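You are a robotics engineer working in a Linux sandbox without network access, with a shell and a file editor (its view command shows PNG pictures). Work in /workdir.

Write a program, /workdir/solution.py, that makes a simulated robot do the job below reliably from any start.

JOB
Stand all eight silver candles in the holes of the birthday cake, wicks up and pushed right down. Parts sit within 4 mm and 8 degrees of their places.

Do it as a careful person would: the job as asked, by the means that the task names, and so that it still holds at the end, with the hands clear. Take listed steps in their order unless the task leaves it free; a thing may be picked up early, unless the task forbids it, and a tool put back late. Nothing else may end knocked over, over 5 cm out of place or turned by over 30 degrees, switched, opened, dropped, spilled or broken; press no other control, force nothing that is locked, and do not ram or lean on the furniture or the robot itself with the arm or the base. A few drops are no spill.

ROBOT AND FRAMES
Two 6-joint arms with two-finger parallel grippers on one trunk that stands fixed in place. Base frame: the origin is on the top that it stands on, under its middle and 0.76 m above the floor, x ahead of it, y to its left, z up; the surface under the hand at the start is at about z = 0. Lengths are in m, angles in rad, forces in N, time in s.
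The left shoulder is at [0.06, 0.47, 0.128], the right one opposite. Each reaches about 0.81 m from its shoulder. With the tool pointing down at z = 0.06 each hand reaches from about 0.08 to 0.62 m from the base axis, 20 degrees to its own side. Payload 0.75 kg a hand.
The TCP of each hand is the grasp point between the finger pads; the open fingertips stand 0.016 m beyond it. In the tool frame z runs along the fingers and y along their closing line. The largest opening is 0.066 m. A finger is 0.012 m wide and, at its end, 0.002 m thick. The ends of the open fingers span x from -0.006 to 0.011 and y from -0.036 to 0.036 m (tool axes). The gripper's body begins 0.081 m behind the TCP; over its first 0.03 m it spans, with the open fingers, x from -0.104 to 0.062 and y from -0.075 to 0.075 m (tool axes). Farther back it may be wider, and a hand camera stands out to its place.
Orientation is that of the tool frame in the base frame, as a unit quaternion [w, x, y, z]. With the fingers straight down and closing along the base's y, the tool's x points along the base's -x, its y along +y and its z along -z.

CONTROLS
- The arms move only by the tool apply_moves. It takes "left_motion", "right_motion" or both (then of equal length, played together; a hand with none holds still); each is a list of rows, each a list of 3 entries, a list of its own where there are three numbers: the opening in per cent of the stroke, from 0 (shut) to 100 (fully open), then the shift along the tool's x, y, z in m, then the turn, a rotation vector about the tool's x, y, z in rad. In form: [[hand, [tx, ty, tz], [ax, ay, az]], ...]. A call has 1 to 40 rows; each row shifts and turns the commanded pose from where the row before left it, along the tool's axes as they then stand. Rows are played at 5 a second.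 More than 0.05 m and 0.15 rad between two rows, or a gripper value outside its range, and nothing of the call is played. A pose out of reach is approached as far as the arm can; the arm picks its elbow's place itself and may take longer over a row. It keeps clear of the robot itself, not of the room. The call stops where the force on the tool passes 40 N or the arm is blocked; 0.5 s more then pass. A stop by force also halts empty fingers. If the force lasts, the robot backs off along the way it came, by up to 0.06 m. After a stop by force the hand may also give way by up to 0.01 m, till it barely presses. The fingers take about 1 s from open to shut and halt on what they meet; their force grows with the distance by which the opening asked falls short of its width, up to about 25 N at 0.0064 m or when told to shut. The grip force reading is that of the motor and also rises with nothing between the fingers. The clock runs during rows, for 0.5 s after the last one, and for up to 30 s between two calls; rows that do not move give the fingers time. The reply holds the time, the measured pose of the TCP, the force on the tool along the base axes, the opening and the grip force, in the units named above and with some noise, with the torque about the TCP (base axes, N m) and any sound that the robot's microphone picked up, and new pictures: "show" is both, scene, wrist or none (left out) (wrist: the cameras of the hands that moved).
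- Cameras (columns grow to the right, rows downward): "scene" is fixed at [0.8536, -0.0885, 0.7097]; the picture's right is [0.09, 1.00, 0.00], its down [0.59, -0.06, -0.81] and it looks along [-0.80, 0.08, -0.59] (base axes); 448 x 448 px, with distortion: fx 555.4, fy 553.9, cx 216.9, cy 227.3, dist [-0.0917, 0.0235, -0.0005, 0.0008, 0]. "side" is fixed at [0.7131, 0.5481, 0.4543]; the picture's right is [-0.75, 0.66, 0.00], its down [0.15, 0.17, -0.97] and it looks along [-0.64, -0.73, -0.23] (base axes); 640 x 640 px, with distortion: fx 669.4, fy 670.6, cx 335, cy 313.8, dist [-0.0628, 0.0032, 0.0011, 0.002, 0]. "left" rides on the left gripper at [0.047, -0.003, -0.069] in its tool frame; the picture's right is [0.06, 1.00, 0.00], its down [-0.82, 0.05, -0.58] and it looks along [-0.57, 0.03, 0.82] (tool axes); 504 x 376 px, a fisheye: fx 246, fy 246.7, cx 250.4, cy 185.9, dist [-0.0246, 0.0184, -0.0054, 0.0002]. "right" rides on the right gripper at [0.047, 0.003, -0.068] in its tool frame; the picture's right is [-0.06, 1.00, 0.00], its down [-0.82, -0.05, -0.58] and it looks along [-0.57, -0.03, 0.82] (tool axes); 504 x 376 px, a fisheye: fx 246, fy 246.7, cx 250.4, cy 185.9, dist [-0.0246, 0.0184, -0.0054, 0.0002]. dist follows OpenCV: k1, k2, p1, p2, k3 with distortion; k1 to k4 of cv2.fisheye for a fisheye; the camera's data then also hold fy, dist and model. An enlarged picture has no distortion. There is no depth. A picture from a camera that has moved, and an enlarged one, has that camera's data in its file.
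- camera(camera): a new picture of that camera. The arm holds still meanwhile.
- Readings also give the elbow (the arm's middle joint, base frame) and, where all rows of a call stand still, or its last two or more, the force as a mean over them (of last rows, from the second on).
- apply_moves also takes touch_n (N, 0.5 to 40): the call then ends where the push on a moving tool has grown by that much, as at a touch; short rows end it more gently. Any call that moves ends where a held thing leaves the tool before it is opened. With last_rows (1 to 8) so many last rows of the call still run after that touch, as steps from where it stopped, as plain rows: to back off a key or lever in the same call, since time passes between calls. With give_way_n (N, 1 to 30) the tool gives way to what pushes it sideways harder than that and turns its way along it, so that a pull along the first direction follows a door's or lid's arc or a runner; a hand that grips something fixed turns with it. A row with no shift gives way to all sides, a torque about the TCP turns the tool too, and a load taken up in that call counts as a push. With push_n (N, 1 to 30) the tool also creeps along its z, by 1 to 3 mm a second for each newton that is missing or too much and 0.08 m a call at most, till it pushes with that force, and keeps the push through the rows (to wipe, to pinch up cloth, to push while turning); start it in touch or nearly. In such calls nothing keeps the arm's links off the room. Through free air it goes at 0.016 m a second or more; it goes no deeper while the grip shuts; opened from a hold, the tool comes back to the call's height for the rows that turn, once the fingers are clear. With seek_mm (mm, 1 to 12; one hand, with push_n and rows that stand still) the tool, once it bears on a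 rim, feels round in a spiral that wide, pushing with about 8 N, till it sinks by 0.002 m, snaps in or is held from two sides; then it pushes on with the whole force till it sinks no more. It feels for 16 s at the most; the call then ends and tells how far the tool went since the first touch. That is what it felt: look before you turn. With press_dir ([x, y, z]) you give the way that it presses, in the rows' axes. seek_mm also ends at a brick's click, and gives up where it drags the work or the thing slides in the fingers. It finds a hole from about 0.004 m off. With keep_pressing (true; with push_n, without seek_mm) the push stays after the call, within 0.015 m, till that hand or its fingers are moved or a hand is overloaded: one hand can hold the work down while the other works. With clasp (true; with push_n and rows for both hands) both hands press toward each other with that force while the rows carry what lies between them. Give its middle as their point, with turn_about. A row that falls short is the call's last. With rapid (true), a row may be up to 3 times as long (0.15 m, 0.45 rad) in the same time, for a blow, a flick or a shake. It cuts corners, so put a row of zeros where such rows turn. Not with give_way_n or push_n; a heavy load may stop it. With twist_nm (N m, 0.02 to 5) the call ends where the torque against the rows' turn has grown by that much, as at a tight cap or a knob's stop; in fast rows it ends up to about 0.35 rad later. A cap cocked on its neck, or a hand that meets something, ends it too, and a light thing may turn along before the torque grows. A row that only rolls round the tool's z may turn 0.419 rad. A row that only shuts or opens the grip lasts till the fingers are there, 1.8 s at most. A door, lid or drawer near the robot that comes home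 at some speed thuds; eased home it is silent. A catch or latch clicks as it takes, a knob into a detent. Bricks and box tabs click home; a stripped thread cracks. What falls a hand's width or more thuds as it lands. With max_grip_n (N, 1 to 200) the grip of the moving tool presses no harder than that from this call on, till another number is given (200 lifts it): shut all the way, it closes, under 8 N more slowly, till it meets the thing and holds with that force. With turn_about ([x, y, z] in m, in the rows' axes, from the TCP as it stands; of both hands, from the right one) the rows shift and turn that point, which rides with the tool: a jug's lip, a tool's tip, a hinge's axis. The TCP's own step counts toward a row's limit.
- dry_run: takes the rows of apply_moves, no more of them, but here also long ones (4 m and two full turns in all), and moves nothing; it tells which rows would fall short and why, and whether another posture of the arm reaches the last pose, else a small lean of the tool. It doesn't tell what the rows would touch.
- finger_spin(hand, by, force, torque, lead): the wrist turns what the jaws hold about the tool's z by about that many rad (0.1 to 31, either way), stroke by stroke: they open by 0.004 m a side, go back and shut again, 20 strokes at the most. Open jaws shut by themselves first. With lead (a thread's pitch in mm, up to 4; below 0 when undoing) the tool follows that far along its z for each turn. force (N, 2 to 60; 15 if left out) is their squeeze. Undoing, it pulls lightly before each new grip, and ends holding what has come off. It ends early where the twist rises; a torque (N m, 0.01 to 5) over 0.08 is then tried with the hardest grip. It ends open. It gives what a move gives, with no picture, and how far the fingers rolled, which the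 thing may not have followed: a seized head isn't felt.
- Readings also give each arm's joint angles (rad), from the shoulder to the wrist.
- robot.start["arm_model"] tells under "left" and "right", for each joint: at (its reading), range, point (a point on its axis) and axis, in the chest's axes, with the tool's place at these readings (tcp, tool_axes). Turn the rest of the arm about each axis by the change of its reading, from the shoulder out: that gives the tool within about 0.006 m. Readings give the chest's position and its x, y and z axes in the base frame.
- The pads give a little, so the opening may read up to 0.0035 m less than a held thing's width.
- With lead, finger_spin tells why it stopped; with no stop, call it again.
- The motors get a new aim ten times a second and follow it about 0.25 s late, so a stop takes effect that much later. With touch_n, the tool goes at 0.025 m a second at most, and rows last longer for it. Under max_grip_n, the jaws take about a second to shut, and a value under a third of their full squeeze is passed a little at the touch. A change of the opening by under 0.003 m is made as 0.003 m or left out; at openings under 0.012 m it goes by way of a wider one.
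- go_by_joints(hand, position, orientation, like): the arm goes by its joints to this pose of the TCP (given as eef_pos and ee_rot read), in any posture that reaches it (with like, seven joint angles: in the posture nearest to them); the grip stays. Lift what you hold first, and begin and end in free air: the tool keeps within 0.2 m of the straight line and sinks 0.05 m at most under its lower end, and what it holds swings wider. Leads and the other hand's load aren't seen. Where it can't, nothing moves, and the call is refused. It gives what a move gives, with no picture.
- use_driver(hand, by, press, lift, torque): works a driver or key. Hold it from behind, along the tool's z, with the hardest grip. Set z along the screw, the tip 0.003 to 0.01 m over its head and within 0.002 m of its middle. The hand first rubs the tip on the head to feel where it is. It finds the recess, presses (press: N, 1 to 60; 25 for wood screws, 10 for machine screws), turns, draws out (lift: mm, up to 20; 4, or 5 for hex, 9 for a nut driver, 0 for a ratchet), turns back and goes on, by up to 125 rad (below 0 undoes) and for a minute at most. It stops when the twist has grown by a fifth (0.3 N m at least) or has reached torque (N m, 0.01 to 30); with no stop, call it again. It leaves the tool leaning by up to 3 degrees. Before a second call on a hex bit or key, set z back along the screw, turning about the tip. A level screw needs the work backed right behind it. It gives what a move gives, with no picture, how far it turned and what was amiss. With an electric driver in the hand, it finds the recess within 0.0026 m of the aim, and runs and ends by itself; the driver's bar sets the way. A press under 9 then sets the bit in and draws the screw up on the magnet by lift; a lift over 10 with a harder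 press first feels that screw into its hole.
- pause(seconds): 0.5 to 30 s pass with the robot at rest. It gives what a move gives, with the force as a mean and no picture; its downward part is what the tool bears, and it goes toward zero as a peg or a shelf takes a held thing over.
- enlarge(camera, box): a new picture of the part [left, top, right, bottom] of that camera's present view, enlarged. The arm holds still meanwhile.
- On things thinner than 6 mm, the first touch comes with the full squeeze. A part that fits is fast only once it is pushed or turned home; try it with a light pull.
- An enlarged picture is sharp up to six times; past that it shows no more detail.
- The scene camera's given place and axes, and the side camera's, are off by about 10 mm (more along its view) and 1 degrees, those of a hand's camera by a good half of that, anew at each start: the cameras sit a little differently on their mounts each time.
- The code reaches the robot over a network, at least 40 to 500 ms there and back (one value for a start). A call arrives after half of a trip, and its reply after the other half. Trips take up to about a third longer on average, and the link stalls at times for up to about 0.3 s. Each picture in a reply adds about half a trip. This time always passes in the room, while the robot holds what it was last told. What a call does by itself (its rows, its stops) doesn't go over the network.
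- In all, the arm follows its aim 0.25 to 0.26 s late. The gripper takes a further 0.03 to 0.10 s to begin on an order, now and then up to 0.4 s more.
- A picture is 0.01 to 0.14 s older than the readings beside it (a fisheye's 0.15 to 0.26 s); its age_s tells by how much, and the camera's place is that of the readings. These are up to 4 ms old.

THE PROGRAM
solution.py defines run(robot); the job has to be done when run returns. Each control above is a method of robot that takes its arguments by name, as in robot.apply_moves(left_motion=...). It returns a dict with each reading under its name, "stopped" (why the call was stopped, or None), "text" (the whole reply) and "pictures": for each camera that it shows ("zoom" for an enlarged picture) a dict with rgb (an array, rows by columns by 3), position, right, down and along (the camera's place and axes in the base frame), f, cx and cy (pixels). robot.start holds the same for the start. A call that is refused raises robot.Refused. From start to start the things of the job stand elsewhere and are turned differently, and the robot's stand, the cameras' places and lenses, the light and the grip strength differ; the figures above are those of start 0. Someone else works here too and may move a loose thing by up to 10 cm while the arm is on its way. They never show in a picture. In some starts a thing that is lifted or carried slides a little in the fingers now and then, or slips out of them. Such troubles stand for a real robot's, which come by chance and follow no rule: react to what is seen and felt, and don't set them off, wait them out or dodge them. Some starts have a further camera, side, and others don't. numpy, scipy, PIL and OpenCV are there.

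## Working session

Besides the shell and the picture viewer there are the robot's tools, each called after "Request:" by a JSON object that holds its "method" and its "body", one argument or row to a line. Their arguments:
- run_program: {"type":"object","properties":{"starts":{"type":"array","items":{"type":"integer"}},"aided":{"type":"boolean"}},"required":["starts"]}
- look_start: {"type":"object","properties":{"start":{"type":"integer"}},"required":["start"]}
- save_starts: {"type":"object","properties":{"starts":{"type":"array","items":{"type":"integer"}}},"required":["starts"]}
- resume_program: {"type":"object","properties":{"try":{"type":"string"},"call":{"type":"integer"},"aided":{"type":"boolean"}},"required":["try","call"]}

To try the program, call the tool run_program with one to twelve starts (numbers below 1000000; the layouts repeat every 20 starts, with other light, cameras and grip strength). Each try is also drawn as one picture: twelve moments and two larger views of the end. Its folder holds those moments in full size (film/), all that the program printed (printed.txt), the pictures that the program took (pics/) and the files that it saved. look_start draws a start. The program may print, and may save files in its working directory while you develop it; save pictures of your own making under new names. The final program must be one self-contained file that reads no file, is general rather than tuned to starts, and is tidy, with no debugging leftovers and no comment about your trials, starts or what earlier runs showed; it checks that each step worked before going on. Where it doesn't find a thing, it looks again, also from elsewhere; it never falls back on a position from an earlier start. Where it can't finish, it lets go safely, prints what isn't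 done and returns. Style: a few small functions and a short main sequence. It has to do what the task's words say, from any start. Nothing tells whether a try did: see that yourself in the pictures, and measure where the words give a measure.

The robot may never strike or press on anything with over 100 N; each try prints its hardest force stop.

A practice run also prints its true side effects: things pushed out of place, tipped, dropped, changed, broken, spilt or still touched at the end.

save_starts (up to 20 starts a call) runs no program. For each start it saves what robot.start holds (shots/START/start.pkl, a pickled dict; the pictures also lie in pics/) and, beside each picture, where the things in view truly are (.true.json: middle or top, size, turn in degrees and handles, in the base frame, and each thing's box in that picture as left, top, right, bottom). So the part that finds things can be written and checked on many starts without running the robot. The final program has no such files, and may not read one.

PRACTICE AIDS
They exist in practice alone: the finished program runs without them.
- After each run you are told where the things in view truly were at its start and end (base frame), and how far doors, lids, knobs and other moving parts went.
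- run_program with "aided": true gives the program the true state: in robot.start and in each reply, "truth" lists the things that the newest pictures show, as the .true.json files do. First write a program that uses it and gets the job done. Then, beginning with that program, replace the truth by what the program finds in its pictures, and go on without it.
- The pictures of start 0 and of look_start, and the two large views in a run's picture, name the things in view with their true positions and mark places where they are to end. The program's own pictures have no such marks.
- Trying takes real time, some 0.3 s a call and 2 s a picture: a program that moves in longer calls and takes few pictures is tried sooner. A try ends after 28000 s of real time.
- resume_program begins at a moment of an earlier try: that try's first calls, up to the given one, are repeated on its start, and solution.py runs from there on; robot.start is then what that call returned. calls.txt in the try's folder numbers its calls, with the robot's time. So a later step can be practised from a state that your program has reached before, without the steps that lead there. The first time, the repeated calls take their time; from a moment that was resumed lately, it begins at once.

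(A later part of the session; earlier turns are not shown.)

```bash
cd /workdir && cat s2.py
```

```text
BOWS = sorted(np.c_[np.mgrid[-2:3, -2:3, -2:3].reshape(3, -1).T * 0.14, np.zeros((125, 3))], key=norm)
POLE = np.vstack([dots([0.025 * d, 0.025 * d + 0.6 * Z], 0.02) for d in level(np.arange(0, 6.3, 0.8))])


class Trouble(Exception):
    """A step did not work."""


class Arm:
    """One arm with its hand camera. Poses given to it and by it are corrected for the errors of its readings.

    cake is the cake's pose, things are points to keep clear of, hold is the tool's pose in a candle's frame (origin at
    its foot, z toward the wick), and taken is the pose that the held candle was taken from, if there is one.
    """

    def __init__(self, robot, side):
        self.robot, self.side, start = robot, side, robot.start
        model, chest = start["arm_model"][side], pose(start["chest position"], np.transpose(start["chest axes"]))
        points = apply(chest, [*model["point"], model["tcp"]])
        self.shoulder, self.links = points[1], norm(points[[3, 5, 7]] - points[[1, 3, 5]], axis=1)
        self.note(start)
        self.aim, self.opening, self.sag = self.reading, 100.0, np.zeros(6)
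        self.lens = View(start["pictures"][side])
        self.mount = inv(self.reading) @ self.lens.T
        self.base, self.offsets, self.seat = np.eye(4), np.zeros(6), self.mount
        self.cake, self.hold, self.taken, self.things = None, None, None, POLE

    def note(self, reply):
        w, *xyz = reply[self.side + "_ee_rot"]
        self.reading = pose(reply[self.side + "_eef_pos"], Rotation.from_quat([*xyz, w]).as_matrix())

    def joints(self, T):
        upper, fore, hand = self.links
        wrist = T[:3, 3] - hand * T[:3, 2] - self.shoulder
        bend = np.arccos(np.clip((wrist @ wrist - upper ** 2 - fore ** 2) / (2 * upper * fore), -1, 1))
        lean = np.arccos(unit(wrist)[2]) - np.arctan2(fore * np.sin(bend), upper + fore * np.cos(bend))
        M = (rot(bearing(wrist) * Z) @ rot((lean + bend) * Y)).T @ T[:3, :3]
        return np.array([bearing(wrist), lean, bend, bearing(M[:, 2]), np.arccos(M[2, 2]), np.arctan2(M[2, 1], -M[2, 0])])

    def place(self, q):
        upper = rot(q[0] * Z) @ rot(q[1] * Y)
        fore = upper @ rot(q[2] * Y)
        hand = fore @ rot(q[3] * Z) @ rot(q[4] * Y) @ rot(q[5] * Z)
        return pose(self.shoulder + self.links @ [upper[:, 2], fore[:, 2], hand[:, 2]], hand)

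    def angles(self, T):
        """The joints' readings at which the tool truly stands at T."""
        return self.joints(inv(self.base) @ T) - self.offsets

    def tool(self, dq=0):
        """Where the tool truly stands, or would stand with the joints turned on by dq."""
        return self.base @ self.place(self.joints(self.reading) + self.offsets + dq)

    def candle(self, dq=0):
        return self.tool(dq) @ inv(self.hold)

    def reaches(self, T, slack=0):
        """Whether the joints can take a pose with ease, and with the forearm clear of the robot's pole."""
        q, span = np.degrees(self.angles(T)), (apply(T, -self.links[2] * Z) - self.shoulder)[:2]
        nearest = self.shoulder[:2] + span * np.clip(-self.shoulder[:2] @ span / (span @ span), 0, 1)
        return (np.abs(q[2:] - [80, 0, 70, 0]) < np.add([59, 150, 48, 160], slack)).all() and norm(nearest) > 0.085 - slack / 1000

    def room(self, T):
        """How far the hand, and the candle that it may hold, would be from things."""
        free = clearance(self.things, T, self.opening * 0.00066)
        if self.taken is None:
            return free
        local = apply(self.hold @ inv(T), self.things)
        return min(free, norm(local - np.clip(local, 0, 0.127 * Z), axis=1).min() - RADIUS)

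    def look(self, around=None):
        """A new picture; enlarged round the given points, if any."""
        if around is None:
            view = View(self.robot.camera(camera=self.side)["pictures"][self.side])
        else:
            self.lens.T = self.tool() @ self.seat
            size = np.array(self.lens.rgb.shape[1::-1])
            uv = np.clip(self.lens.project(around), 0, size)
            half = np.clip(np.ptp(uv, axis=0).max() / 2 + 8, 40, 180)
            middle = np.clip((uv.min(0) + uv.max(0)) / 2, half, size - half)
            box = np.r_[middle - half, middle + half].astype(int).tolist()
            view = View(self.robot.enlarge(camera=self.side, box=box)["pictures"]["zoom"])
        self.reading = view.T @ inv(self.mount)
        view.T = self.tool() @ self.seat
        return view

    def calibrate(self, sights):
        """Fit the joints' offsets, the camera's seat and the lean of the arm's base to sightings of the cake."""
        def parts(x):
            return x[:6], self.mount @ pose(x[9:12], rot(x[6:9])), pose(x[12:15], rot(x[15:]))

        def misfit(x):
            offsets, seat, cake = parts(x)
            gaps = [inv(self.place(self.joints(reading) + offsets) @ seat) @ cake @ seen for reading, seen in sights]
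            spread = [0.001, 0.01, 0.01, 0.03, 0.03, 0.05] + [0.008] * 3 + [0.006] * 3 + [9, 9, 0.002, 0.008, 0.008, 99]
            return np.concatenate([x / spread] + [np.r_[gap[:3, 3] / 0.0003, rotvec(gap[:3, :3]) / 0.001] for gap in gaps])
        cake = sights[-1][0] @ self.mount @ inv(sights[-1][1])
        fit = least_squares(misfit, np.r_[np.zeros(12), cake[:3, 3], rotvec(cake[:3, :3])])
        self.offsets, self.seat, cake = parts(fit.x)
        self.cake = pose(cake[:3, 3] * [1, 1, 0], rot(bearing(cake[:3, 0]) * Z))
        self.base = self.cake @ inv(cake)
        return fit.fun[18:].std()

    def play(self, path):
        rows = []
        for T in path:
            step, self.aim = inv(self.aim) @ T, T
            rows.append([self.opening, step[:3, 3].tolist(), rotvec(step[:3, :3]).tolist()])
        for i in range(0, len(rows), 40):
            reply = self.robot.apply_moves(**{self.side + "_motion": rows[i:i + 40]})
            self.note(reply)
            lag = inv(self.reading) @ path[:i + 40][-1]
            if reply["stopped"] or norm(lag[:3, 3]) > 0.035 or norm(rotvec(lag[:3, :3])) > 0.08:
                self.aim = self.reading
                raise Trouble(f"the {self.side} arm was held up ({reply['stopped']})")

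    def friction(self, q):
        """How far each joint's aim must lead it before it moves."""
        reach = self.links[0] * np.sin(q[1]) + self.links[1] * np.sin(q[1] + q[2])
        return np.radians([0.12, 0.1 + 1.3 * reach, 0.45, 0.2, 0.24, 0.12])

    def glide(self, path, step=0.002):
        """Follow poses that lie close together, leading each joint by its sag and by the friction that it meets."""
        q, aims = self.joints(self.reading), [self.joints(self.aim)]
        for T in path:
            first, q = q, self.angles(T)
            friction = self.friction(q)
            lead = self.sag + np.clip((q - first) / 0.002, -1, 1) * friction
            if np.abs(first + lead - aims[-1]).sum() > 0.004:
                aims += list(np.linspace(aims[-1], first + lead, int(np.abs(first + lead - aims[-1]).sum() / 0.06) + 2)[1:])
            n = int(max(norm((self.place(q) - self.place(first))[:3, 3]) / step, np.abs(q - first).sum() / 0.14)) + 1
            aims += list(np.linspace(first, q, n + 1)[1:] + lead)
        self.play([self.place(aim) for aim in aims[1:] + aims[-1:]])
        now = self.joints(self.reading)
        self.sag += 0.4 * (np.abs(now - first) > 0.003) * np.clip(q - now, -0.01, 0.01)
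        self.sag = np.clip(self.sag, aims[-1] - now - 1.3 * friction, aims[-1] - now + 1.3 * friction)

    def go(self, T):
        """Move to a far pose joint by joint, on the flattest bow that keeps clear of things."""
        first, last = self.joints(self.reading), self.angles(T)
        ks = np.linspace(0, 1, int(np.abs(last - first).sum() / 0.1) + 3)[:, None]
        ends, tried = (self.tool(), T), []
        enough = min(0.03, *(self.room(end) for end in ends)) - 0.003
        for bow in BOWS:
            path = [self.tool(dq) for dq in ks * (last - first) + np.sin(np.pi * ks) * bow][1:]
            low = min(P[2, 3] for P in path) - min(end[2, 3] for end in ends) + 0.05
            tried.append((min(low, *(self.room(P) if self.reaches(P, 6) else -1 for P in path)) - 0.005 * norm(bow), path))
            if tried[-1][0] > enough:
                break
        room, path = max(tried, key=lambda option: option[0])
        note("go", side=self.side, room=room * 1000, enough=enough * 1000, bows=len(tried))
        self.glide(path, 0.03)

    def slide(self, *corners):
        """Move slowly along straight lines through some poses."""
        self.glide(line(self.tool(), *corners), 0.011)

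    def settle(self, T, within=0.0015):
        """Move to a nearby pose and correct the landing."""
        self.slide(T)
        for _ in range(4):
            if norm((T - self.tool())[:3, 3]) > within:
                self.glide([T])

    def steer(self, candle):
        """Bring the held candle near a pose close by; joints that would stick and slip for little gain stay still."""
        def gap(T, dq=0):
            return (np.c_[T[:3, 3], 0.015 * T[:3, 2]] - self.candle(dq)[:3, [3, 2]] * [1, 0.015]).ravel()
        J = np.array([gap(candle) - gap(candle, dq) for dq in 1e-4 * np.eye(6)]).T / 1e-4
        scatter, options = 0.5 * self.friction(self.joints(self.reading)) * norm(J, axis=0), []
        for used in np.ndindex(*[2] * 6):
            K = J * used
            dq = np.linalg.solve(K.T @ K + 0.01 ** 2 * np.eye(6), K.T @ gap(candle))
            options.append((norm(np.r_[gap(candle, dq), scatter * used, 0.01 * dq]), dq))
        self.glide([self.tool(min(options, key=lambda option: option[0])[1])])

    def pause(self):
        self.note(self.robot.pause(seconds=0.5))

    def grip(self, width):
        self.opening = min(100.0, 100 * width / 0.066)
        self.play([self.aim])
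```

```bash
cd /workdir && cat s3.py
```

```text
def hand_boxes(opening):
    """The hand as boxes in the tool frame: x, y and z ranges."""
    half = opening * 500
    boxes = [((-25, 25), (-75, 75), (-103, -77)), ((-30, 30), (-35, 35), (-240, -95)), ((-104, -20), (-21, 21), (-140, -98)),
             ((20, 64), (-9, 9), (-90, -68)), ((-28, 28), (-half - 28, half + 28), (-78, -44))]
    for z in range(-44, 16, 5):
        x, y = np.interp(z, [-50, -38, 16], [28, 20, 6]), half + np.interp(z, [-60, -35, 16], [28, 25, 2])
        boxes.append(((-x, x), (-y, y), (z, z + 5)))
    return np.array(boxes) / 1000


def clearance(points, T, opening):
    boxes, local = hand_boxes(opening), apply(inv(T), points)[:, None]
    local = local[norm(local[:, 0] + 0.11 * Z, axis=1) < 0.18]
    return norm(np.maximum(np.maximum(boxes[..., 0] - local, local - boxes[..., 1]), 0), axis=2).min(initial=0.05)


def cake_points(filled):
    """Points on the cake, its stand, its picks and its candles, in the cake's frame."""
    ring = level(np.linspace(0, 2 * np.pi, 100))
    rims = [r * ring + z * Z for r, z in ((0.171, 0.105), (0.15, 0.1), (0.114, 0.15), (0.114, 0.19), (0.09, 0.192), (0.065, 0.192))]
    wires = [dots(np.array(wire) / 1000) for wire in WIRES]
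    balls = [wire[-2] + 0.006 * ring[::12] for wire in wires]
    return np.vstack(rims + wires + balls + [dots([hole, hole + 0.1 * Z]) for hole in filled])


def mark_things(arms, filled, row):
    for arm in arms:
        arm.things = np.vstack([POLE, apply(arm.cake, cake_points(filled))] + [dots([spot, spot + 0.135 * Z]) for spot in row])


def rate(arm, poses, opening, slack=0):
    """Free room round the hand at the tightest of some poses; negative if one is out of reach."""
    return min(0.016, *(clearance(arm.things, T, opening) for T in poses)) if all(arm.reaches(T, slack) for T in poses) else -1


# Stages of putting a candle in: how far it leans toward the hand (degrees), and its foot from the hole's mouth (mm)
# toward the hand and upward. The low edge of the leaning foot dips in, is drawn against the rim, and the candle rises.
HOVER = (17.5, -2, 18)
NEAR = [(16.5, -2, 15), (15, -2, 10), (13.5, -2, 5.5)]
DIP = [(13.2, -2, 4.5), (12.7, -2, 2), (12, -1.8, -0.4), (11, 1.8, -1.4), (9.5, 0.8, -4)]
SINK = [(6.5, 0.2, -8), (2.5, 0, -13), (0, 0, -18), (0, 0, -22)]
BACKED = (3, 25, -10)


class Way:
    """How a hand comes to one hole: along heading, which it has turned to by ease on its way in."""

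    def __init__(self, arm, hole, heading, ease):
        self.arm, self.hole, self.heading, self.ease = arm, hole, heading, ease

    def candle(self, lean, back, up):
        foot = self.hole + (up * Z - back * level(self.heading)) / 1000
        return self.arm.cake @ pose(foot, rot(self.heading * Z) @ rot(-np.radians(lean) * Y))

    def tool(self, *stage):
        return self.candle(*stage) @ self.arm.hold

    def outside(self):
        """The pose on the ring round the cake from which the hand comes in."""
        hover, d = inv(self.arm.cake) @ self.tool(*HOVER), level(self.heading - self.ease)
        at = hover[:3, 3] * [1, 1, 0]
        far = at @ d + np.sqrt((at @ d) ** 2 + RING ** 2 - at @ at)
        return self.arm.cake @ pose(hover[:3, 3] - far * d, rot(-self.ease * Z) @ hover[:3, :3])

    def room(self, slack=0):
        """The least free room round the hand and the candle on the way in and out."""
        arm, seated = self.arm, self.tool(*SINK[-1])
        carrying = line(self.tool(*HOVER), self.outside(), gap=0.02) + [self.tool(*stage) for stage in [HOVER] + DIP[::2] + SINK[::2]]
        leaving = [seated] + line(seated, self.tool(*BACKED), self.outside(), gap=0.02)
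        room = min(rate(arm, carrying, 0.004, slack), rate(arm, leaving, 0.01, slack))
        swept = np.vstack([apply(T @ inv(arm.hold), dots([0 * Z, 0.127 * Z])) for T in carrying])
        return min(room, cKDTree(arm.things[arm.things[:, 2] > 0.197]).query(swept)[0].min() - 2 * RADIUS)


def plan_place(arm, hole):
    """The roomiest way to a hole, if possible with no other candle right behind it, and its room."""
    def merit(way):
        apart = np.abs(bearing(HOLES - hole) - way.heading).min(initial=0.17)
        return way.room() + 0.0005 * (2 * apart - abs(way.heading - 0.3) - way.ease)
    way = max((Way(arm, hole, heading, ease) for heading in np.radians(np.arange(-20, 121, 3)) for ease in (0, 0.4)), key=merit)
    note("way", room=way.room() * 1000, angles=np.degrees([way.heading, way.ease]))
    return way, way.room()


def plan_pick(arm, spot, way):
    """Poses from which the hand looks at a candle in the rack, twice, then stands before it and takes it."""
    def option(heading):
        grasp = pose(spot + RACK_FLOOR * Z, rot(heading * Z)) @ arm.hold
        before = shifted(grasp, -0.04 * level(heading))
        above = pose(before[:3, 3] + 0.1 * Z, attitude(heading, 0.8))
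        aside = max((shifted(above, k * above[:3, 1]) for k in (-0.05, 0.05)), key=lambda T: rate(arm, [T], 0.025))
        room = min(rate(arm, [aside, above, before, grasp], 0.025), rate(arm, [shifted(grasp, up * Z) for up in (0.06, 0.14)], 0.004))
        q = arm.angles(grasp)
        return room - 0.0005 * np.abs(q - arm.angles(way.outside())).sum() + 0.003 * min(q[4], 0.7), room, [aside, above, before, grasp]
    _, room, poses = max(map(option, np.radians(np.arange(-20, 141, 5))), key=lambda option: option[0])
    note("plan", room=room * 1000, heading=np.degrees(bearing(poses[-1][:3, 2])))
    if room <= 0:
        raise Trouble("a candle is out of reach")
    return poses


def plan_watch(arm, way, filled):
    """Poses, best first, from which the other hand's camera sees a candle over a hole from the side and apart from the rest."""
    options = []
    for angle in np.radians(np.arange(180, 59, -3)):
        eye = 0.285 * level(angle) + 0.32 * Z
        sight = bearing(way.hole - eye)
        apart = np.abs(bearing(np.reshape(filled, (-1, 3)) - eye) - sight).min(initial=0.06)
        for turn in (0, 0.25, 0.5):
            T = pose(np.zeros(3), attitude(sight - turn, 1.0))
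            T = arm.cake @ shifted(T, eye - apply(T, arm.seat[:3, 3]))
            if arm.reaches(T):
                options.append((turn - abs(np.sin(sight - way.heading)) - 15 * apart, T))
                break
    if not options:
        raise Trouble("the left camera cannot get to see a hole")
    return [T for _, T in sorted(options, key=lambda option: option[0])]
```

```bash
cd /workdir && cat s4.py; cat base.py flow_H.py flow_plain.py solution.py
```

```text
REST = {"right": pose([0.27, -0.22, 0.34], attitude(0.4, 0.6)), "left": pose([0.33, 0.4, 0.36], attitude(-0.5, 0.5))}
LOOKOUTS = {"right": [pose([0.33, y, 0.38], attitude(0.45, 0.4)) for y in (-0.2, -0.11, -0.3)],
            "left": [pose([0.33, y, 0.36], attitude(-0.45, 0.55)) for y in (0.06, 0.15)]}
TOURS = {"right": [(10, 25, 0.15, 0.36), (-5, 45, 0.16, 0.31), (15, 50, 0.16, 0.28), (40, 35, 0.15, 0.34), (75, 30, 0.16, 0.34), (75, 50, 0.18, 0.30)],
         "left": [(-35, 50, 0.2, 0.31), (-60, 35, 0.21, 0.33), (-70, 52, 0.2, 0.31), (-90, 50, 0.21, 0.31)]}
SURVEY = [pose(p, attitude(*np.radians(a))) for p, a in (((0.33, -0.33, 0.34), (95, 28)), ((0.33, -0.15, 0.37), (95, 25)),
                                                         ((0.16, -0.25, 0.32), (15, 15)), ((0.17, -0.28, 0.26), (70, 35)))]


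def note(*args, **kw):
    pass


def sight(arm):
    """Search for the cake and take a close picture of it; gives the arm's reading and the camera's pose in the cake's frame."""
    arm.pause()
    wide = arm.look()
    score, seen = find_cake(wide)
    if score < 5:
        return []
    view = arm.look(apply(wide.T @ inv(seen), PEARLS))
    view.T = seen
    for _ in range(3):
        score = refit(view, [view.T], 0.02)
    note("sight", view, side=arm.side, score=score)
    return [(arm.reading, view.T)] if score > 10 else []


def search(arm):
    """Go from lookout to lookout until the cake shows; gives that sighting."""
    for lookout in LOOKOUTS[arm.side] * 2:
        arm.go(lookout)
        sights = sight(arm)
        if sights:
            return sights
    raise Trouble(f"the {arm.side} camera does not find the cake")


def learn(arm):
    """Find the cake and look at it from several sides to learn the errors of the arm and its camera."""
    for _ in range(3):
        sights = search(arm)
        arm.calibrate(sights)
        mark_things([arm], HOLES, [])
        for heading, tilt, distance, height in TOURS[arm.side]:
            T = pose(arm.cake[:3, 3] - distance * level(np.radians(heading)) + height * Z, attitude(*np.radians([heading, tilt])))
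            if arm.reaches(T):
                arm.go(T)
                sights += sight(arm)
        misfit = arm.calibrate(sights)
        note("learn", side=arm.side, n=len(sights), misfit=misfit, cake=arm.cake[:3, 3], state={k: getattr(arm, k) for k in ("cake", "base", "offsets", "seat")})
        if len(sights) > 2 and misfit < 1:
            return arm.go(REST[arm.side])
    raise Trouble(f"the {arm.side} camera's views of the cake do not agree")


def survey(hand, count):
    """The places of the candles that stand in the rack, from right to left."""
    views = []
    hand.grip(0.066)
    for T in SURVEY:
        if hand.room(T) > 0.02:
            hand.go(T)
            hand.pause()
            views.append(hand.look())
    hand.go(REST["right"])
    row, scores = find_row(views, count)
    note("survey", *views, first=row[0], last=row[-1], scores=scores)
    return list(row[scores > 0.7])


def spot_candle(views, spot, reach):
    """The place near spot where the views show a candle standing in the rack."""
    grid = spot + np.stack([*np.mgrid[-reach:reach:41j, -reach:reach:41j], np.zeros((41, 41))], -1).reshape(-1, 3)
    scores = np.array([outline(view, grid + np.arange(0.04, 0.11, 0.002)[:, None, None] * Z, Z).mean(0) for view in views])
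    best = scores.sum(0).argmax()
    note("above", *views, gap=grid[best] - spot, scores=scores[:, best], at=grid[best])
    if scores[:, best].min() < 0.3:
        raise Trouble("a candle is not where it stood")
    return grid[best]


def fetch(hand, hole, row):
    """Take the first candle of the row in the rack, with the fingers leaning as they will have to over its hole."""
    if not row:
        raise Trouble("no candle is left in the rack")
    spot = row.pop(0)
    for tilt, enough in ((55, 0.008), (62, 0.003), (69, 0)):
        hand.hold = pose(GRIP * Z, attitude(0, np.radians(tilt)))
        way, room = plan_place(hand, hole)
        if room > enough:
            break
    if room <= 0:
        raise Trouble("a hole is out of reach")
    aside, above, before, grasp = plan_pick(hand, spot, way)
    hand.grip(0.025)
    hand.go(shifted(aside, 0.04 * Z))
    views = []
    for T in (aside, above):
        hand.go(T)
        views.append(hand.look())
    found = spot_candle(views, spot, 0.012)
    hand.settle(shifted(before, found - spot), 0.002)
    found = spot_candle([views[0], hand.look()], found, 0.006)
    hand.settle(shifted(grasp, found - spot))
    note("grasp", gap=(hand.tool() - grasp)[:3, 3] - found + spot)
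    hand.grip(0)
    hand.pause()
    hand.taken = pose(found + RACK_FLOOR * Z, rot(bearing(grasp[:3, 2]) * Z))
    hand.hold = inv(hand.taken) @ hand.tool()
    hand.slide(shifted(hand.tool(), 0.03 * Z))
    hand.glide(line(hand.tool(), shifted(grasp, found - spot + 0.14 * Z)), 0.03)
    glance(hand, 0.005)


def put_back(hand):
    """Stand the held candle where it was taken from."""
    home, back = hand.taken @ hand.hold, -0.04 * hand.taken[:3, 0]
    hand.go(shifted(home, 0.14 * Z))
    hand.settle(shifted(home, 0.03 * Z), 0.0008)
    hand.slide(shifted(home, 0.006 * Z))
    hand.grip(0.025)
    hand.taken = None
    hand.slide(shifted(home, back), shifted(home, back + 0.14 * Z))


def glance(hand, slack=0.002):
    """Make sure on the hand's own camera that it holds a candle, and correct the hold as far as that view tells."""
    view = hand.look()
    candle, score = measure([view], [slack], hand.candle(), (0.015, 0.05))
    slide, match = find_top(view, candle)
    note("glance", view, score=score, slide=slide * 1000, match=match, candle=candle, gap=(candle - hand.candle())[:3, 3])
    if match < 0.7 and score < 0.45:
        hand.taken = None
        raise Trouble("the hand is empty")
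    hand.hold = inv(candle @ pose(min(slide, 0) * (match > 0.7) * Z)) @ hand.tool()


def track_cake(arm, view, sags=(0,)):
    """Correct an arm's idea of the cake's pose on a picture of the pearls; gives how well they fit."""
    camera = view.T
    score = refit(view, [shifted(inv(arm.cake) @ camera, sag * Z) for sag in sags], 0.002)
    note("track", view, side=arm.side, score=score, step=inv(arm.cake) @ camera @ inv(view.T))
    if score > 3:
        arm.cake = camera @ inv(view.T)
    view.T = camera
    return score


def watch_cake(hand, watcher):
    """See with the watching camera that the cake stands where it did, and follow it where it has given way a little."""
    before = watcher.cake
    if track_cake(watcher, watcher.look(apply(before, PEARLS)), (0, -0.004, 0.004)) < 7:
        watcher.cake = before
        raise Trouble("the cake is not where it stood")
    hand.cake = watcher.cake @ inv(before) @ hand.cake


def inspect(hand, watcher, hole):
    """Measure the held candle with both cameras and correct the hold; gives the candle's pose in the cake's frame."""
    hand.pause()
    watch_cake(hand, watcher)
    ends = apply(inv(hand.cake) @ hand.candle(), [-0.015 * Z, 0.055 * Z])
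    aside, wide = watcher.look(apply(watcher.cake, ends)), hand.look()
    track_cake(hand, wide)
    close = hand.look(apply(hand.cake, ends))
    for view, arm in ((aside, watcher), (wide, hand), (close, hand)):
        view.T = inv(arm.cake) @ view.T
    tool = inv(hand.cake) @ hand.tool()
    hand.pause()
    hand.cake, guess = hand.tool() @ inv(tool), tool @ inv(hand.hold)
    height = guess[2, 3] - hole[2]
    candle, score = measure((aside, close), (0.012, 0.0015), guess, (max(0.005, 0.004 - height), hand.hold[2, 3] - 0.013))
    slide, match = (find_foot((aside, close), candle, 0.7 * height), 1) if height > 0.002 else find_top(wide, candle)
    candle = candle @ pose(slide * (match > 0.7) * Z)
    note("measure", aside, close, match=match, slide=slide * 1e3, gap=(candle - guess)[:3, 3], axis=candle[:3, 2], score=score, foot=candle[:3, 3] - hole, hole=hole)
    if score < 0.35:
        raise Trouble("the held candle does not show")
    hand.hold = inv(candle) @ tool
    return candle


def lower(hand, way, stages):
    """Steer the held candle's foot down through some stages, never up again."""
    def height():
        return 1000 * (apply(inv(hand.cake), hand.candle()[:3, 3]) - way.hole)[2]
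    for lean, back, up in stages:
        for k in range(3):
            hand.steer(way.candle(lean, back, min(up, height())))
            if height() < up + (1 if up < 0 else 3):
                break
        note("stage", at=rot(-way.heading * Z) @ (hand.candle() - way.candle(lean, back, up))[:3, 3], k=k)


def dip(hand, watcher, way):
    """Bring the held candle's foot a few millimetres into the hole."""
    for _ in range(3):
        inspect(hand, watcher, way.hole)
        if way.room(6) < -0.003:
            raise Trouble("the candle has turned in the fingers")
        for stages in (NEAR, DIP, DIP[-1:]):
            lower(hand, way, stages)
            candle = inspect(hand, watcher, way.hole)
            depth = way.hole[2] - candle[2, 3]
            miss = candle[:3, 3] + depth * candle[:3, 2] - way.hole
            note("dip", depth=depth * 1000, miss=miss, hole=way.hole, first=stages is NEAR)
            if stages is not NEAR and norm(miss) > 0.0018:
                break
            if stages is not NEAR and depth > 0.0022:
                return
        hand.slide(shifted(hand.tool(), 0.012 * Z), way.tool(*HOVER))
    raise Trouble("a candle would not go into its hole")


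def excess(hand, way):
    """Back off from a candle in its hole and see how much higher than a seated one it stands."""
    for rise in (0, 0.01):
        hand.slide(shifted(way.tool(*BACKED), rise * Z))
        track_cake(hand, hand.look())
        seated = hand.cake @ pose(way.hole - DEPTH * Z)
        view = hand.look(apply(seated, [0.09 * Z, 0.15 * Z]))
        high, match = find_top(view, seated, 0.022, 0.006)
        note("standing", view, side=hand.side, high=high * 1000, match=match)
        if match > 0.7:
            return high
    raise Trouble("a candle does not show in its hole")


def seat(hand, way):
    """Let go of the candle deep in its hole and see that it is right down; else take hold again and push."""
    for _ in range(3):
        hand.grip(0.01)
        hand.taken = None
        high = excess(hand, way)
        if high < 0.002:
            return
        hand.slide(way.tool(*SINK[-1]))
        hand.grip(0)
        hand.slide(shifted(hand.tool(), -(high + 0.002) * Z))
    hand.grip(0.01)
    raise Trouble("a candle is not right down")


def plant(hand, watcher, hole, filled, attempt):
    """Stand the held candle in a hole while the other hand's camera watches, from elsewhere at each attempt."""
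    way, room = plan_place(hand, hole)
    if room < -0.0005:
        raise Trouble("a hole is out of reach")
    hand.go(way.outside())
    lookouts = plan_watch(watcher, way, filled)
    watcher.go(lookouts[3 * attempt % len(lookouts)])
    watcher.pause()
    watch_cake(hand, watcher)
    glance(hand)
    try:
        hand.slide(way.tool(*HOVER))
        dip(hand, watcher, way)
        for stage in SINK:
            hand.glide([way.tool(*stage)])
        filled.append(hole)
        seat(hand, way)
    finally:
        hand.slide(way.tool(*(BACKED if hand.taken is None else HOVER)), way.outside())
        watcher.go(REST["left"])


def draw_back(hand, watcher):
    """Bring both hands clear of everything."""
    watcher.go(REST["left"])
    hand.slide(shifted(hand.tool(), max(0, 0.21 - hand.tool()[2, 3]) * Z))
    hand.go(REST["right"])


def start_afresh(hand, watcher):
    """After trouble: draw back, find the cake again and make sure of the held candle."""
    draw_back(hand, watcher)
    for arm in (watcher, hand):
        seen = search(arm)[0][1]
        cake = arm.tool() @ arm.seat @ inv(seen)
        arm.cake = pose(apply(cake, 0.19 * Z) * [1, 1, 0], rot(bearing(cake[:3, 0]) * Z))
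        mark_things([arm], HOLES, [])
        arm.go(REST[arm.side])
    if hand.taken is not None:
        glance(hand)


def fill_holes(hand, watcher, done):
    """Fill the holes from the far side on. After trouble look at everything anew, and at times take the next hole first."""
    todo, filled, row = list(HOLES), [], []
    for attempt in range(10):
        try:
            if attempt:
                start_afresh(hand, watcher)
            if todo and hand.taken is None:
                row = survey(hand, len(todo))
            while todo:
                note("hole", name="HGFEDCBA"[norm(HOLES - todo[0], axis=1).argmin()])
                mark_things([hand, watcher], filled, row[hand.taken is None:])
                if hand.taken is None:
                    fetch(hand, todo[0], row)
                plant(hand, watcher, todo[0], filled, attempt)
                done.append(todo.pop(0))
            return
        except Trouble as trouble:
            note("trouble", what=str(trouble))
            print("Trouble:", trouble)
            if len(filled) + len(todo) > len(HOLES):
                todo.pop(0)
            elif attempt % 2:
                todo[:2] = todo[:2][::-1]


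def run(robot):
    hand, watcher, done = Arm(robot, "right"), Arm(robot, "left"), []
    try:
        draw_back(hand, watcher)
        for arm in (watcher, hand):
            arm.grip(0)
            learn(arm)
        fill_holes(hand, watcher, done)
        if hand.taken is not None:
            put_back(hand)
        draw_back(hand, watcher)
    except (Trouble, robot.Refused) as trouble:
        print("Stopped:", trouble)
    if len(done) < len(HOLES):
        print(f"Not done: {len(HOLES) - len(done)} of the {len(HOLES)} candles are not known to stand right down in the cake.")
import pickle
exec(''.join(open('/workdir/s%d.py'%i).read() for i in (1,2,3,4)))
np.set_printoptions(precision=2,suppress=True,linewidth=200)
LOG=[]; QUIET=False
def note(tag,*views,**kw):
    LOG.append((tag,[{k:(v if k!='rgb' else cv2.imencode('.png',v)[1]) for k,v in w.__dict__.items() if k!='light'} for w in views],kw))
    MM=('gap','moved','foot','at','miss','first','last','cake')
    if not QUIET: print(tag,*['%s=%s'%(k,np.round(v*1e3,1) if k in MM else np.round(np.degrees(v),2) if k in('axis','turned','q','aim') else v if isinstance(v,str) else np.round(v,2)) for k,v in kw.items() if k!='hole'])
def dump(): pickle.dump(LOG,open('log.pkl','wb'))
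def save(*arms,**kw): pickle.dump(([{k:v for k,v in a.__dict__.items() if k not in('robot','lens')} for a in arms],kw),open('state.pkl','wb'))
def restore(robot,d,aims=None):
    arms,kw=pickle.load(open(f'/workdir/runs/{d}/state.pkl','rb')); out=[]
    for a in arms:
        A=Arm.__new__(Arm); A.__dict__.update(a); A.robot=robot; A.note(robot.start); A.aim=A.reading; out.append(A)
        A.lens=View(robot.camera(camera=A.side)['pictures'][A.side])
    return out,kw
from base import *
import base, traceback
def run(robot):
  base.QUIET=True
  try:
    hand, watcher = Arm(robot, "right"), Arm(robot, "left")
    draw_back(hand, watcher)
    for arm in (watcher, hand):
        arm.grip(0); learn(arm)
    row=survey(hand,8); hole=HOLES[0]
    mark_things([hand, watcher], [], row[1:]); fetch(hand,hole,row)
    for n in range(7):
        note('hole',name='H')
        way, room = plan_place(hand, hole)
        hand.go(way.outside())
        if n==0:
            watcher.go(plan_watch(watcher, way, [])[0]); watcher.pause()
        watch_cake(hand, watcher); glance(hand)
        hand.slide(way.tool(*HOVER))
        dip(hand,watcher,way)
        if n<6: hand.slide(shifted(hand.tool(), 0.012 * Z), way.tool(*HOVER), way.outside())
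    for stage in SINK: hand.glide([way.tool(*stage)])
    seat(hand,way); hand.slide(way.outside())
  except Exception: traceback.print_exc(limit=-3)
  finally: dump()
from base import *
import base, traceback
def run(robot):
  base.QUIET=True
  try: base.run(robot)
  except Exception: traceback.print_exc(limit=-3)
  finally: dump()
import sys
sys.path.insert(0,'/workdir')
from flow import *
```

```bash
cd /workdir && cat t32.py ld.py rep.py && python t32.py 038 s | head -150
```

```text
import pickle,glob,sys,numpy as np
np.set_printoptions(precision=1,suppress=True,linewidth=250)
H=np.array([.0492,-.0682,.191,1]); h=np.radians(112); Rm=np.array([[np.cos(h),np.sin(h),0],[-np.sin(h),np.cos(h),0],[0,0,1]])
f=lambda v:'('+' '.join('%.1f'%x for x in v)+')'
for d in sorted(glob.glob('runs/%s*'%sys.argv[1])):
    L=pickle.load(open(d+'/log.pkl','rb')); out=d[5:]
    for t,v,kw in L:
        if t=='hole': out+='\n'
        if t=='way': w=kw['angles'][0]
        if t=='stage' and len(sys.argv)>2: out+=' %s%s'%(f(kw['at']*1e3),'+'*kw['k'])
        if t=='dip' and not kw['first']: out+=' DIP %.1f %s'%(kw['depth'],f(Rm[:2]@kw['miss']*1e3))+('\n     ' if np.linalg.norm(kw['miss'])>.0018 else '')
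        if t=='measure': out+=' g'+f(Rm@kw['gap']*1e3)
        if t=='track':
            s=Rm@(kw['step']@H-H)[:3]*1e3
            if kw['side']=='right': out+=' | %.0f%s'%(kw['score'],f(s))
            elif np.abs(s).max()>.6: out+=' CAKE'+f(s)
    print(out.rstrip())
import pickle,cv2,numpy as np
_g={}; exec(open('/workdir/s1.py').read(),_g); View=_g['View']
def load(d):
    out=[]
    for tag,vs,kw in pickle.load(open(f'/workdir/runs/{d}/log.pkl','rb')):
        V=[]
        for s in vs:
            v=View.__new__(View); v.__dict__.update(s); v.rgb=cv2.imdecode(s['rgb'],1); v.light=np.sqrt(v.rgb.astype(np.float32)/255); V.append(v)
        out.append((tag,V,kw))
    return out
import pickle,sys,glob,numpy as np
np.set_printoptions(precision=1,suppress=True,linewidth=200)
for d in sum([sorted(glob.glob(f'runs/{a}*')) for a in sys.argv[1:]],[]):
    out=d[5:]+':'
    for tag,v,kw in pickle.load(open(f'{d}/log.pkl','rb')):
        if tag=='hole': out+=' | '+kw['name']
        if tag=='dip' and not kw.get('first'): out+=' %.1f/%.1f'%(kw['depth'],np.linalg.norm(kw['miss'])*1e3)
        if tag=='glance' and (abs(kw['slide'])>4.5 or kw['match']<.7): out+=' slide%.0f(%.2f)'%(kw['slide'],kw['match'])
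        if tag=='measure' and (np.linalg.norm(kw['gap'])>.006 or kw['score']<.45 or kw['match']<.75): out+=' GAP%s%.2f(%.2f)'%(kw['gap']*1e3,kw['score'],kw['match'])
        if tag=='track' and kw['score']<5: out+=' LOST-%s(%.1f)'%(kw['side'],kw['score'])
        if tag=='above' and (np.linalg.norm(kw['gap'])>.006 or min(kw['scores'])<.4): out+=' RACK%s%s'%(kw['gap'][:2]*1e3,np.round(kw['scores']*100))
        if tag=='learn' and kw['misfit']>.8: out+=' misfit%.1f'%kw['misfit']
        if tag=='standing' and (kw['match']<.72 or abs(kw['high']+2)>2): out+=' STAND%.1f(%.2f)'%(kw['high'],kw['match'])
        if tag=='trouble': out+=' TROUBLE(%s)'%kw['what']
    print(out)
038_start37
 | 2(0.0 0.3 -0.1) g(-0.6 -0.1 0.5) (-0.2 -1.0 2.2)+ (-0.4 -0.4 1.4) (-0.5 -1.5 0.4) | 4(1.4 -2.5 -0.6) g(1.2 0.1 -1.0) (0.1 0.1 0.9) (-0.2 -0.2 0.1) (-0.6 -0.4 -0.4) (2.4 0.3 -1.7) (1.3 0.4 -3.1) | 7(0.7 -1.3 0.5) g(2.2 0.8 -1.0) DIP 8.5 (0.3 0.8)
 | 3(-0.1 -1.1 -1.0) g(-2.2 -0.3 2.7) (0.2 -1.6 0.6) (-1.2 -1.0 1.4)+ (-0.0 0.1 1.0) | 2(0.2 -2.8 -0.7) g(-0.9 0.2 -1.2) (-0.4 0.1 -1.9) (-1.0 0.2 -5.5) (-0.8 0.6 -1.7) (-0.4 -0.2 0.5)+ (-2.0 -1.2 -0.8) CAKE(-0.1 -0.1 -2.5) | 1(-1.4 0.4 0.2) g(-6.6 0.2 -1.9) DIP 4.3 (-8.3 -2.4)
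      CAKE(0.0 0.0 2.5) | 1(0.3 0.3 0.9) g(-5.9 0.4 4.4) (-0.2 -1.0 -2.5) (0.4 -0.1 -0.6) (-0.2 0.2 -1.4) | 1(-0.8 0.4 -0.4) g(-1.8 0.2 -0.4) (-1.1 -0.2 -3.9) (-0.1 0.3 -0.9) (-0.4 -0.7 -0.6)+ (1.3 0.8 0.3) (-0.5 -0.1 0.7) CAKE(0.0 -0.1 -1.7) | 1(-1.3 -0.5 0.3) g(-3.0 -0.1 -10.5)
038_start39
 | 3(0.1 0.0 0.7) g(-2.7 0.5 -2.1) (-0.8 0.4 -5.6) (-0.5 0.7 -0.8) (1.2 -0.6 2.9) | 4(0.7 -0.7 1.2) g(0.5 0.0 1.2) (-0.4 -0.9 2.3) (0.3 -0.0 2.0) (-0.8 0.3 0.4) (2.1 0.3 -0.0) (0.0 0.6 -0.1) | 9(1.0 -0.3 0.6) g(1.4 -0.6 -1.5) DIP 5.8 (-0.5 -0.0)
 | 2(1.3 -0.1 0.3) g(-3.2 -0.1 0.6) (0.2 -0.6 1.2) (-0.7 0.6 -0.8) (0.9 -0.4 -0.1) | 5(2.5 -0.3 1.3) g(1.5 -0.8 -0.1) (-0.4 -0.4 1.5) (-0.7 0.0 -0.9)+ (-0.4 0.5 0.5) (1.5 0.7 -3.5) (0.7 -0.7 -1.2) | 8(0.5 -0.3 0.7) g(0.4 0.0 -2.2) DIP 7.7 (-0.4 -0.5)
 | 1(0.4 0.5 -0.3) g(-1.6 0.5 2.8) (-0.7 -0.5 -4.4) (0.2 0.6 -0.1) (1.0 -0.5 1.9) | 5(1.8 -0.1 0.8) g(0.8 -0.5 -1.8) (-0.1 -0.1 -0.6)+ (-1.1 -0.4 -0.8) (0.6 -1.3 4.7)++ (-0.1 -0.4 0.8) (-0.8 -1.0 -0.2) CAKE(-0.1 -0.0 -2.2) | 7(1.1 -0.9 0.9) g(-5.1 -0.1 2.1) DIP 0.2 (-5.3 -0.5)
      CAKE(-0.0 -0.1 2.1) | 3(1.6 -0.2 0.4) g(-7.9 -0.7 0.4) (-1.6 -0.2 -13.3) (0.3 0.6 -11.6) (0.3 0.2 -7.1) | 3(2.7 -0.6 1.1) g(-0.1 -0.5 3.3) (-1.4 -0.4 -1.4) (1.0 -0.4 1.7) (0.2 -0.6 0.6) (3.2 -0.5 -2.6) (2.2 -0.0 -0.3) | 6(0.5 -0.5 0.4) g(-1.1 0.8 -1.9) DIP 5.2 (-0.1 1.2)
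 | 0(-0.5 -0.4 -1.5) g(-0.6 0.4 -0.9) (-0.2 -0.4 1.6) (-0.5 -0.4 0.4) (-0.5 -0.8 -1.5) | 3(2.1 -0.6 1.1) g(-1.9 -0.5 -1.3) (-0.8 0.2 2.5) (0.0 -0.9 2.6) (-0.9 -0.0 -2.7) (2.5 -0.0 -1.1) (0.8 -0.4 -0.3) | 5(2.7 -0.8 1.3) g(1.3 -0.3 4.5) DIP 1.0 (-0.8 -0.1) (0.7 -0.5 0.1)+ | 6(0.9 -0.4 0.6) g(0.3 -0.0 -1.0) DIP 5.0 (-0.6 -0.2)
 | 0(-0.6 -1.5 -0.4) g(0.6 0.5 -2.8) (0.5 -0.3 -0.8) (-1.0 -1.1 0.9)+ (-0.7 -0.3 -3.0) | 3(1.4 -1.0 1.5) g(-1.7 -0.4 -1.5) (-1.0 -0.7 -3.3) (-1.0 -0.4 -3.0) (-0.1 0.5 0.8) (2.0 -0.2 -1.6) (0.5 -1.0 0.5)+ | 1(2.2 0.3 -1.2) g(-1.3 0.1 -3.1) DIP 5.9 (-1.6 -1.4)
      | 0(0.0 -0.0 0.0) g(-1.6 -0.3 1.1) (-1.5 -0.4 -0.3) (-0.3 -0.2 1.9) (-0.5 -0.3 2.8) | 1(1.3 1.1 1.3) g(-1.3 0.1 -0.2) (-0.8 -0.6 0.7)+ (-0.8 -0.7 -1.3) (-1.5 -0.7 -1.8) (1.9 -0.2 0.5) (-1.2 -0.1 0.4) CAKE(-0.1 0.1 -4.5) | 1(0.8 -0.3 -0.7) g(-2.0 -0.2 -5.1) DIP 3.8 (-5.4 -1.5)
      CAKE(-0.0 -0.1 4.5) | 0(0.0 -0.0 0.0) g(-4.6 -1.1 -0.6)
038_start40
 CAKE(0.5 -0.1 -0.7) | 3(-0.1 -0.4 -0.5) g(0.5 0.8 -0.4) (-1.0 -0.4 0.3) (-0.6 -1.1 1.5)+ (-0.0 -0.4 -4.8) | 9(-0.3 -0.7 -1.2) g(-1.1 -0.2 1.0) (0.4 0.1 -2.0) (0.4 0.1 0.6) (-0.2 -0.1 0.4) (1.6 0.1 0.9) (0.5 0.1 -2.0) | 10(-0.7 -0.9 -0.3) g(0.8 0.1 -0.7) DIP 6.8 (-0.3 0.1)
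 | 4(-0.2 -0.8 -1.3) g(-1.0 -0.1 0.4) (1.1 0.7 -0.1) (-0.2 0.0 0.2) (-0.6 -0.2 0.3) | 10(-0.2 -1.5 -0.7) g(0.8 -0.1 -0.5) (-0.0 -0.0 -0.3) (0.7 -0.4 2.5) (-0.1 0.2 -1.2)+ (-0.2 -0.5 0.3)++ (-1.7 -0.5 -0.7) CAKE(0.0 0.2 -3.0) | 11(0.2 -1.6 -0.6) g(-5.1 0.4 3.3) DIP -1.5 (-6.7 0.3)
      CAKE(0.0 0.0 2.9) | 6(-0.2 -1.2 -1.6) g(-2.3 0.3 -0.5) (0.5 -0.1 -4.0) (0.0 0.2 -0.3) (-0.3 -0.5 2.1) | 8(0.1 -0.8 -0.6) g(-0.8 -0.7 0.2) (-0.1 -0.6 2.1) (-0.7 0.4 -0.7) (-0.9 0.4 -0.2) (1.9 0.6 -1.4) (0.8 -0.4 0.6)+ | 9(-0.2 -1.1 -0.7) g(0.2 0.2 -0.5) DIP 4.5 (-0.2 0.1)
 | 3(0.2 -1.0 -1.1) g(-0.6 0.3 0.9) (0.2 -0.6 0.9) (-0.1 -0.6 -2.1) (0.0 0.5 -4.6) | 9(0.4 -2.2 -2.4) g(0.9 0.1 -0.4) (0.7 0.2 -2.2) (-0.1 0.1 -1.1) (-0.5 -0.3 0.4) (-0.8 -0.4 -1.2)++ (-1.7 -0.3 0.7) CAKE(-0.1 -0.0 -3.8) | 9(-0.6 -1.2 -0.2) g(-4.6 -0.6 3.5) DIP -3.5 (-5.7 -0.7)
      CAKE(0.1 -0.1 3.8) | 4(0.6 -0.8 -1.7) g(-0.3 0.4 -1.4) (0.4 -0.1 1.1) (-0.3 -0.7 2.5) (-0.8 -0.1 -0.1) | 8(-0.4 -1.1 -0.8) g(-0.3 -0.4 -0.8) (-0.3 -0.1 0.9) (-1.7 0.3 1.1) (-0.6 -0.3 -4.3) (2.6 1.2 -4.2) (1.4 0.6 -2.6) | 6(-0.1 -1.0 -1.0) g(-0.3 -0.4 2.7) DIP 3.7 (-0.4 0.4)
 | 4(-0.3 -1.1 -1.0) g(0.8 -0.1 -1.6) (0.7 0.5 0.3) (0.2 0.1 0.3) (-0.2 0.2 1.2) | 8(-0.1 -1.1 -1.0) g(0.2 -0.2 -1.3) (-0.2 -0.2 1.4) (0.1 -0.3 0.1) (-0.7 0.3 -0.7) (-0.4 0.9 0.6) (-1.5 0.6 -0.7) CAKE(-0.0 -0.1 -4.0) | 8(-0.0 -1.3 -0.8) g(-2.5 -0.1 1.0) DIP -0.5 (-3.9 0.6)
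      CAKE(0.1 -0.0 4.0) | 4(0.1 -0.8 -2.1) g(-1.7 0.0 1.3) (1.2 1.1 0.2) (0.3 -0.7 2.0) (0.8 -0.1 1.5) | 7(0.3 -1.4 0.4) g(0.4 -0.2 -1.0) (1.1 0.4 -2.1) (0.6 0.2 -0.5) (0.3 -0.2 0.4) (1.6 0.3 0.0) (1.0 0.3 -0.1)+ | 6(0.2 -0.9 -1.3) g(0.2 -0.2 0.8) DIP 3.3 (-0.4 0.4)
 | 4(-0.1 -1.2 -1.5) g(-0.3 -0.0 0.7) (0.6 -0.4 -1.7) (-0.2 0.0 0.5) (0.2 0.3 -4.0) | 6(0.2 -1.2 -0.8) g(-0.6 -0.4 0.9) (-0.3 0.3 -2.4) (-0.2 0.4 0.2) (-0.7 0.0 1.0) (1.2 0.4 0.8)+ (1.3 -0.5 0.5) | 5(0.0 -0.9 -0.9) g(-0.0 -0.1 0.0) DIP 3.7 (-0.4 -0.3)
 | 4(0.1 -1.0 -1.2) g(0.6 0.0 -0.6) (-1.0 -1.0 1.9)+ (0.3 -0.5 0.9)++ (-0.4 -0.4 -0.8) | 8(-0.3 -1.0 -0.5) g(-0.5 -0.5 -1.4) (-0.5 -0.5 -1.1) (0.3 -0.1 0.9) (-0.6 0.3 -1.5) (1.4 0.3 -0.6) (0.7 -0.1 0.8) | 6(0.2 -1.1 -1.1) g(0.1 0.0 1.3) DIP 1.9 (-0.3 -0.1) (0.8 0.4 0.4) | 6(0.1 -1.3 -0.7) g(0.0 -0.0 -0.3) DIP 4.2 (-0.5 0.3)
 | 3(0.4 -1.2 -1.4) g(-0.8 0.2 0.1) (-0.2 -0.6 -2.6) (-0.0 0.2 -2.6) (-0.4 -0.1 -0.0) | 6(0.6 -2.7 -2.1) g(1.2 -0.2 -1.1) (0.0 0.0 1.0) (-0.7 -0.1 2.4) (-1.1 -0.5 0.7) (1.9 -0.2 0.4) (1.2 0.0 -0.3)+ | 6(-0.1 -1.0 -1.0) g(-0.4 -0.3 2.2) DIP 2.1 (-0.4 0.3) (1.2 0.7 0.5) | 6(0.5 -0.7 -0.8) g(0.2 0.0 0.5) DIP 3.2 (-0.5 0.2) | 7(-0.3 -1.2 -1.2)
038_start41
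 | 2(0.1 0.5 -0.1) g(0.6 -0.2 2.3) (0.5 -1.0 1.9) (-1.1 -1.1 -1.3) (0.4 -0.4 -1.1) | 6(0.3 0.4 -0.2) g(1.1 0.0 -0.3) (0.6 -0.8 1.6) (-0.6 -0.4 -1.2) (-0.2 -0.0 0.1) (2.2 0.3 -1.1) (-0.7 0.2 -1.7)+ | 10(-0.4 1.2 0.2) g(2.6 1.1 0.6) DIP 5.1 (0.2 1.0)
 | 3(0.0 0.9 -0.2) g(0.2 0.1 1.1) (-0.6 -0.7 0.4) (-0.0 -0.7 1.9) (0.2 -0.9 1.5) | 6(-0.5 1.5 -0.8) g(-0.9 -0.5 -2.9) (-0.9 -0.2 -0.9) (-0.3 0.1 1.1) (-0.3 -0.6 -0.1) (-0.5 -0.1 0.2) (-1.9 -0.6 -1.7) CAKE(0.0 -0.1 -2.8) | 9(-0.7 0.6 0.3) g(-4.5 0.0 1.4) DIP 1.2 (-5.9 -0.3)
      CAKE(0.0 0.1 2.8) | 4(-0.9 0.5 -1.0) g(-3.7 -0.5 1.8) (0.2 -0.3 -7.0) (0.2 0.3 -1.7) (0.6 0.3 2.8) | 4(0.1 1.2 -1.1) g(0.0 0.1 -1.0) (0.1 -0.6 0.8) (0.4 -0.1 1.0) (-0.0 -0.4 -0.9)+ (1.3 0.3 0.1) (0.5 0.2 -2.0) | 9(-0.9 0.1 0.5) g(1.2 -0.1 -2.6) DIP 9.4 (-0.2 0.7)
 | 1(-0.1 -0.0 1.4) g(-1.2 0.2 3.5) (-0.7 -1.3 -1.1) (0.0 -0.7 1.2) (-0.4 -0.6 -1.7) | 4(-0.5 1.1 -0.9) g(0.1 -0.2 -0.7) (-0.5 -0.6 0.4) (-0.3 -0.6 -1.3) (-0.7 0.3 0.0) (1.5 -0.3 -0.2)+ (0.1 0.3 0.6)+ | 8(-0.9 0.9 -0.6) g(1.3 1.0 -2.0) DIP 5.0 (0.2 0.7)
 | 2(-0.1 0.5 -0.7) g(-1.1 -0.1 2.7) (-1.0 -1.0 -0.9) (-0.3 -0.6 -0.3) (-0.0 -0.3 -4.2)+ | 7(-0.6 1.0 0.1) g(0.1 0.6 -2.5) (0.2 0.3 -6.1) (0.2 0.3 -3.5) (0.1 0.1 -0.9) (-0.5 0.2 0.3)+ (-1.8 -0.4 0.4) CAKE(-0.1 -0.1 -2.2) | 8(-0.7 0.7 -0.4) g(-4.0 -0.7 2.1) DIP -0.9 (-5.0 -0.9)
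      CAKE(-0.0 -0.0 2.3) | 3(-0.4 0.4 -0.9) g(-1.0 0.4 1.3) (0.1 0.0 -0.9) (-0.3 0.1 -3.3) (-0.3 -0.1 -0.6) | 5(-0.7 0.7 -0.9) g(-1.2 -0.8 -1.9) (0.3 0.2 0.2) (-0.8 0.2 -0.7) (0.0 -0.4 0.8)+ (1.7 0.3 0.2) (0.2 0.0 -0.7) | 8(-0.0 0.6 -0.2) g(0.9 0.1 3.0) DIP 1.7 (-0.4 0.2) (0.1 -0.2 0.8) | 8(-0.5 0.5 -0.1) g(0.5 0.1 0.3) DIP 2.6 (-0.4 0.1)
 | 2(0.1 0.3 -0.2) g(2.0 0.0 -2.1) (-0.8 -0.1 0.1)+ (0.2 0.1 1.4) (-0.1 -0.6 -1.1) | 4(-0.4 1.3 -0.1) g(-0.9 -0.4 -0.0) (-0.5 -0.4 2.9) (-1.1 0.5 1.5) (-0.8 -0.2 0.2) (-1.1 -0.2 0.4)++ (-1.6 -0.3 0.7) CAKE(0.1 -0.1 -3.8) | 8(-0.6 0.8 0.4) g(-5.1 -0.2 1.9) DIP -1.7 (-5.9 -0.3)
      CAKE(-0.2 -0.0 3.9) | 2(-0.9 0.8 -1.7) g(-0.8 0.4 1.2) (0.7 0.5 -4.1) (0.5 -0.1 0.1) (-0.1 -0.5 0.0) | 4(-1.2 1.2 -1.2) g(-1.5 -0.6 -1.6) (-0.8 0.2 0.1) (0.5 0.5 -0.5) (-0.7 0.2 -1.3)+ (1.7 0.4 0.9) (0.6 0.5 0.4) | 6(-0.5 0.8 -0.4) g(0.4 0.0 0.1) DIP 3.4 (-0.3 0.3)
 | 1(0.1 0.3 -0.3) g(0.8 0.6 -0.2) (-0.8 -0.8 0.6) (-0.1 -0.9 0.7) (-1.1 -0.4 -0.7) | 3(-0.7 1.1 -0.3) g(-0.2 0.1 -1.0) (-0.6 0.1 -1.1) (0.4 -0.1 0.5) (-0.8 -0.4 1.7)++ (0.4 -0.4 -0.4) (-0.2 -0.5 2.7)++ CAKE(-0.1 -0.0 -1.1) | 6(-0.3 0.8 -0.4) g(-2.1 -0.2 0.7) DIP -0.5 (-2.8 -0.7)
      CAKE(0.0 0.0 1.1) | 2(-0.1 0.7 -0.3) g(0.7 0.0 0.7) (1.0 0.7 -8.4) (0.0 -0.5 -3.7) (-0.1 -0.3 -0.6) | 3(-2.2 0.1 0.2) g(-1.7 -0.2 0.4) (0.3 0.5 0.3) (-0.0 0.1 1.1) (-0.6 -0.6 0.7) (-1.6 -0.6 -2.2)++ (-2.8 -0.0 -1.5) CAKE(-0.1 -0.1 -6.7) | 5(0.9 2.1 -0.2) g(0.4 -0.0 0.2) DIP -2.3 (-3.5 -1.4)
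      CAKE(-0.0 0.0 6.7) | 3(-1.5 0.3 0.4) g(1.0 -0.0 -0.0) (0.6 -0.1 -4.7) (0.7 0.5 -0.3) (0.3 -0.6 0.5) | 3(-1.8 1.0 -0.0) g(-1.7 -0.5 -0.3) (-0.4 -0.2 -0.7) (1.3 -0.1 1.8) (0.4 -0.3 0.5)+ (1.4 0.2 -1.3) (-0.4 -0.0 0.5) | 5(-0.5 1.5 -0.4) g(3.1 1.2 -3.7) DIP 7.1 (0.8 0.6)
 | 0(0.0 0.0 0.0) g(-1.5 -0.1 6.1) (-1.3 0.3 2.1) (-0.4 0.1 2.3) (-0.1 -0.9 -1.6) | 4(-1.2 1.2 -0.5) g(-0.8 -0.5 -0.7) (-0.2 -0.6 -1.4) (-0.6 0.3 -0.1) (-0.5 -0.2 -0.2)+ (2.4 1.3 0.4) (1.0 0.6 -1.6) | 6(1.1 1.6 -0.5) g(2.7 0.6 -3.9) DIP 8.9 (-0.1 0.4) | 8(-0.2 0.4 0.5)
```

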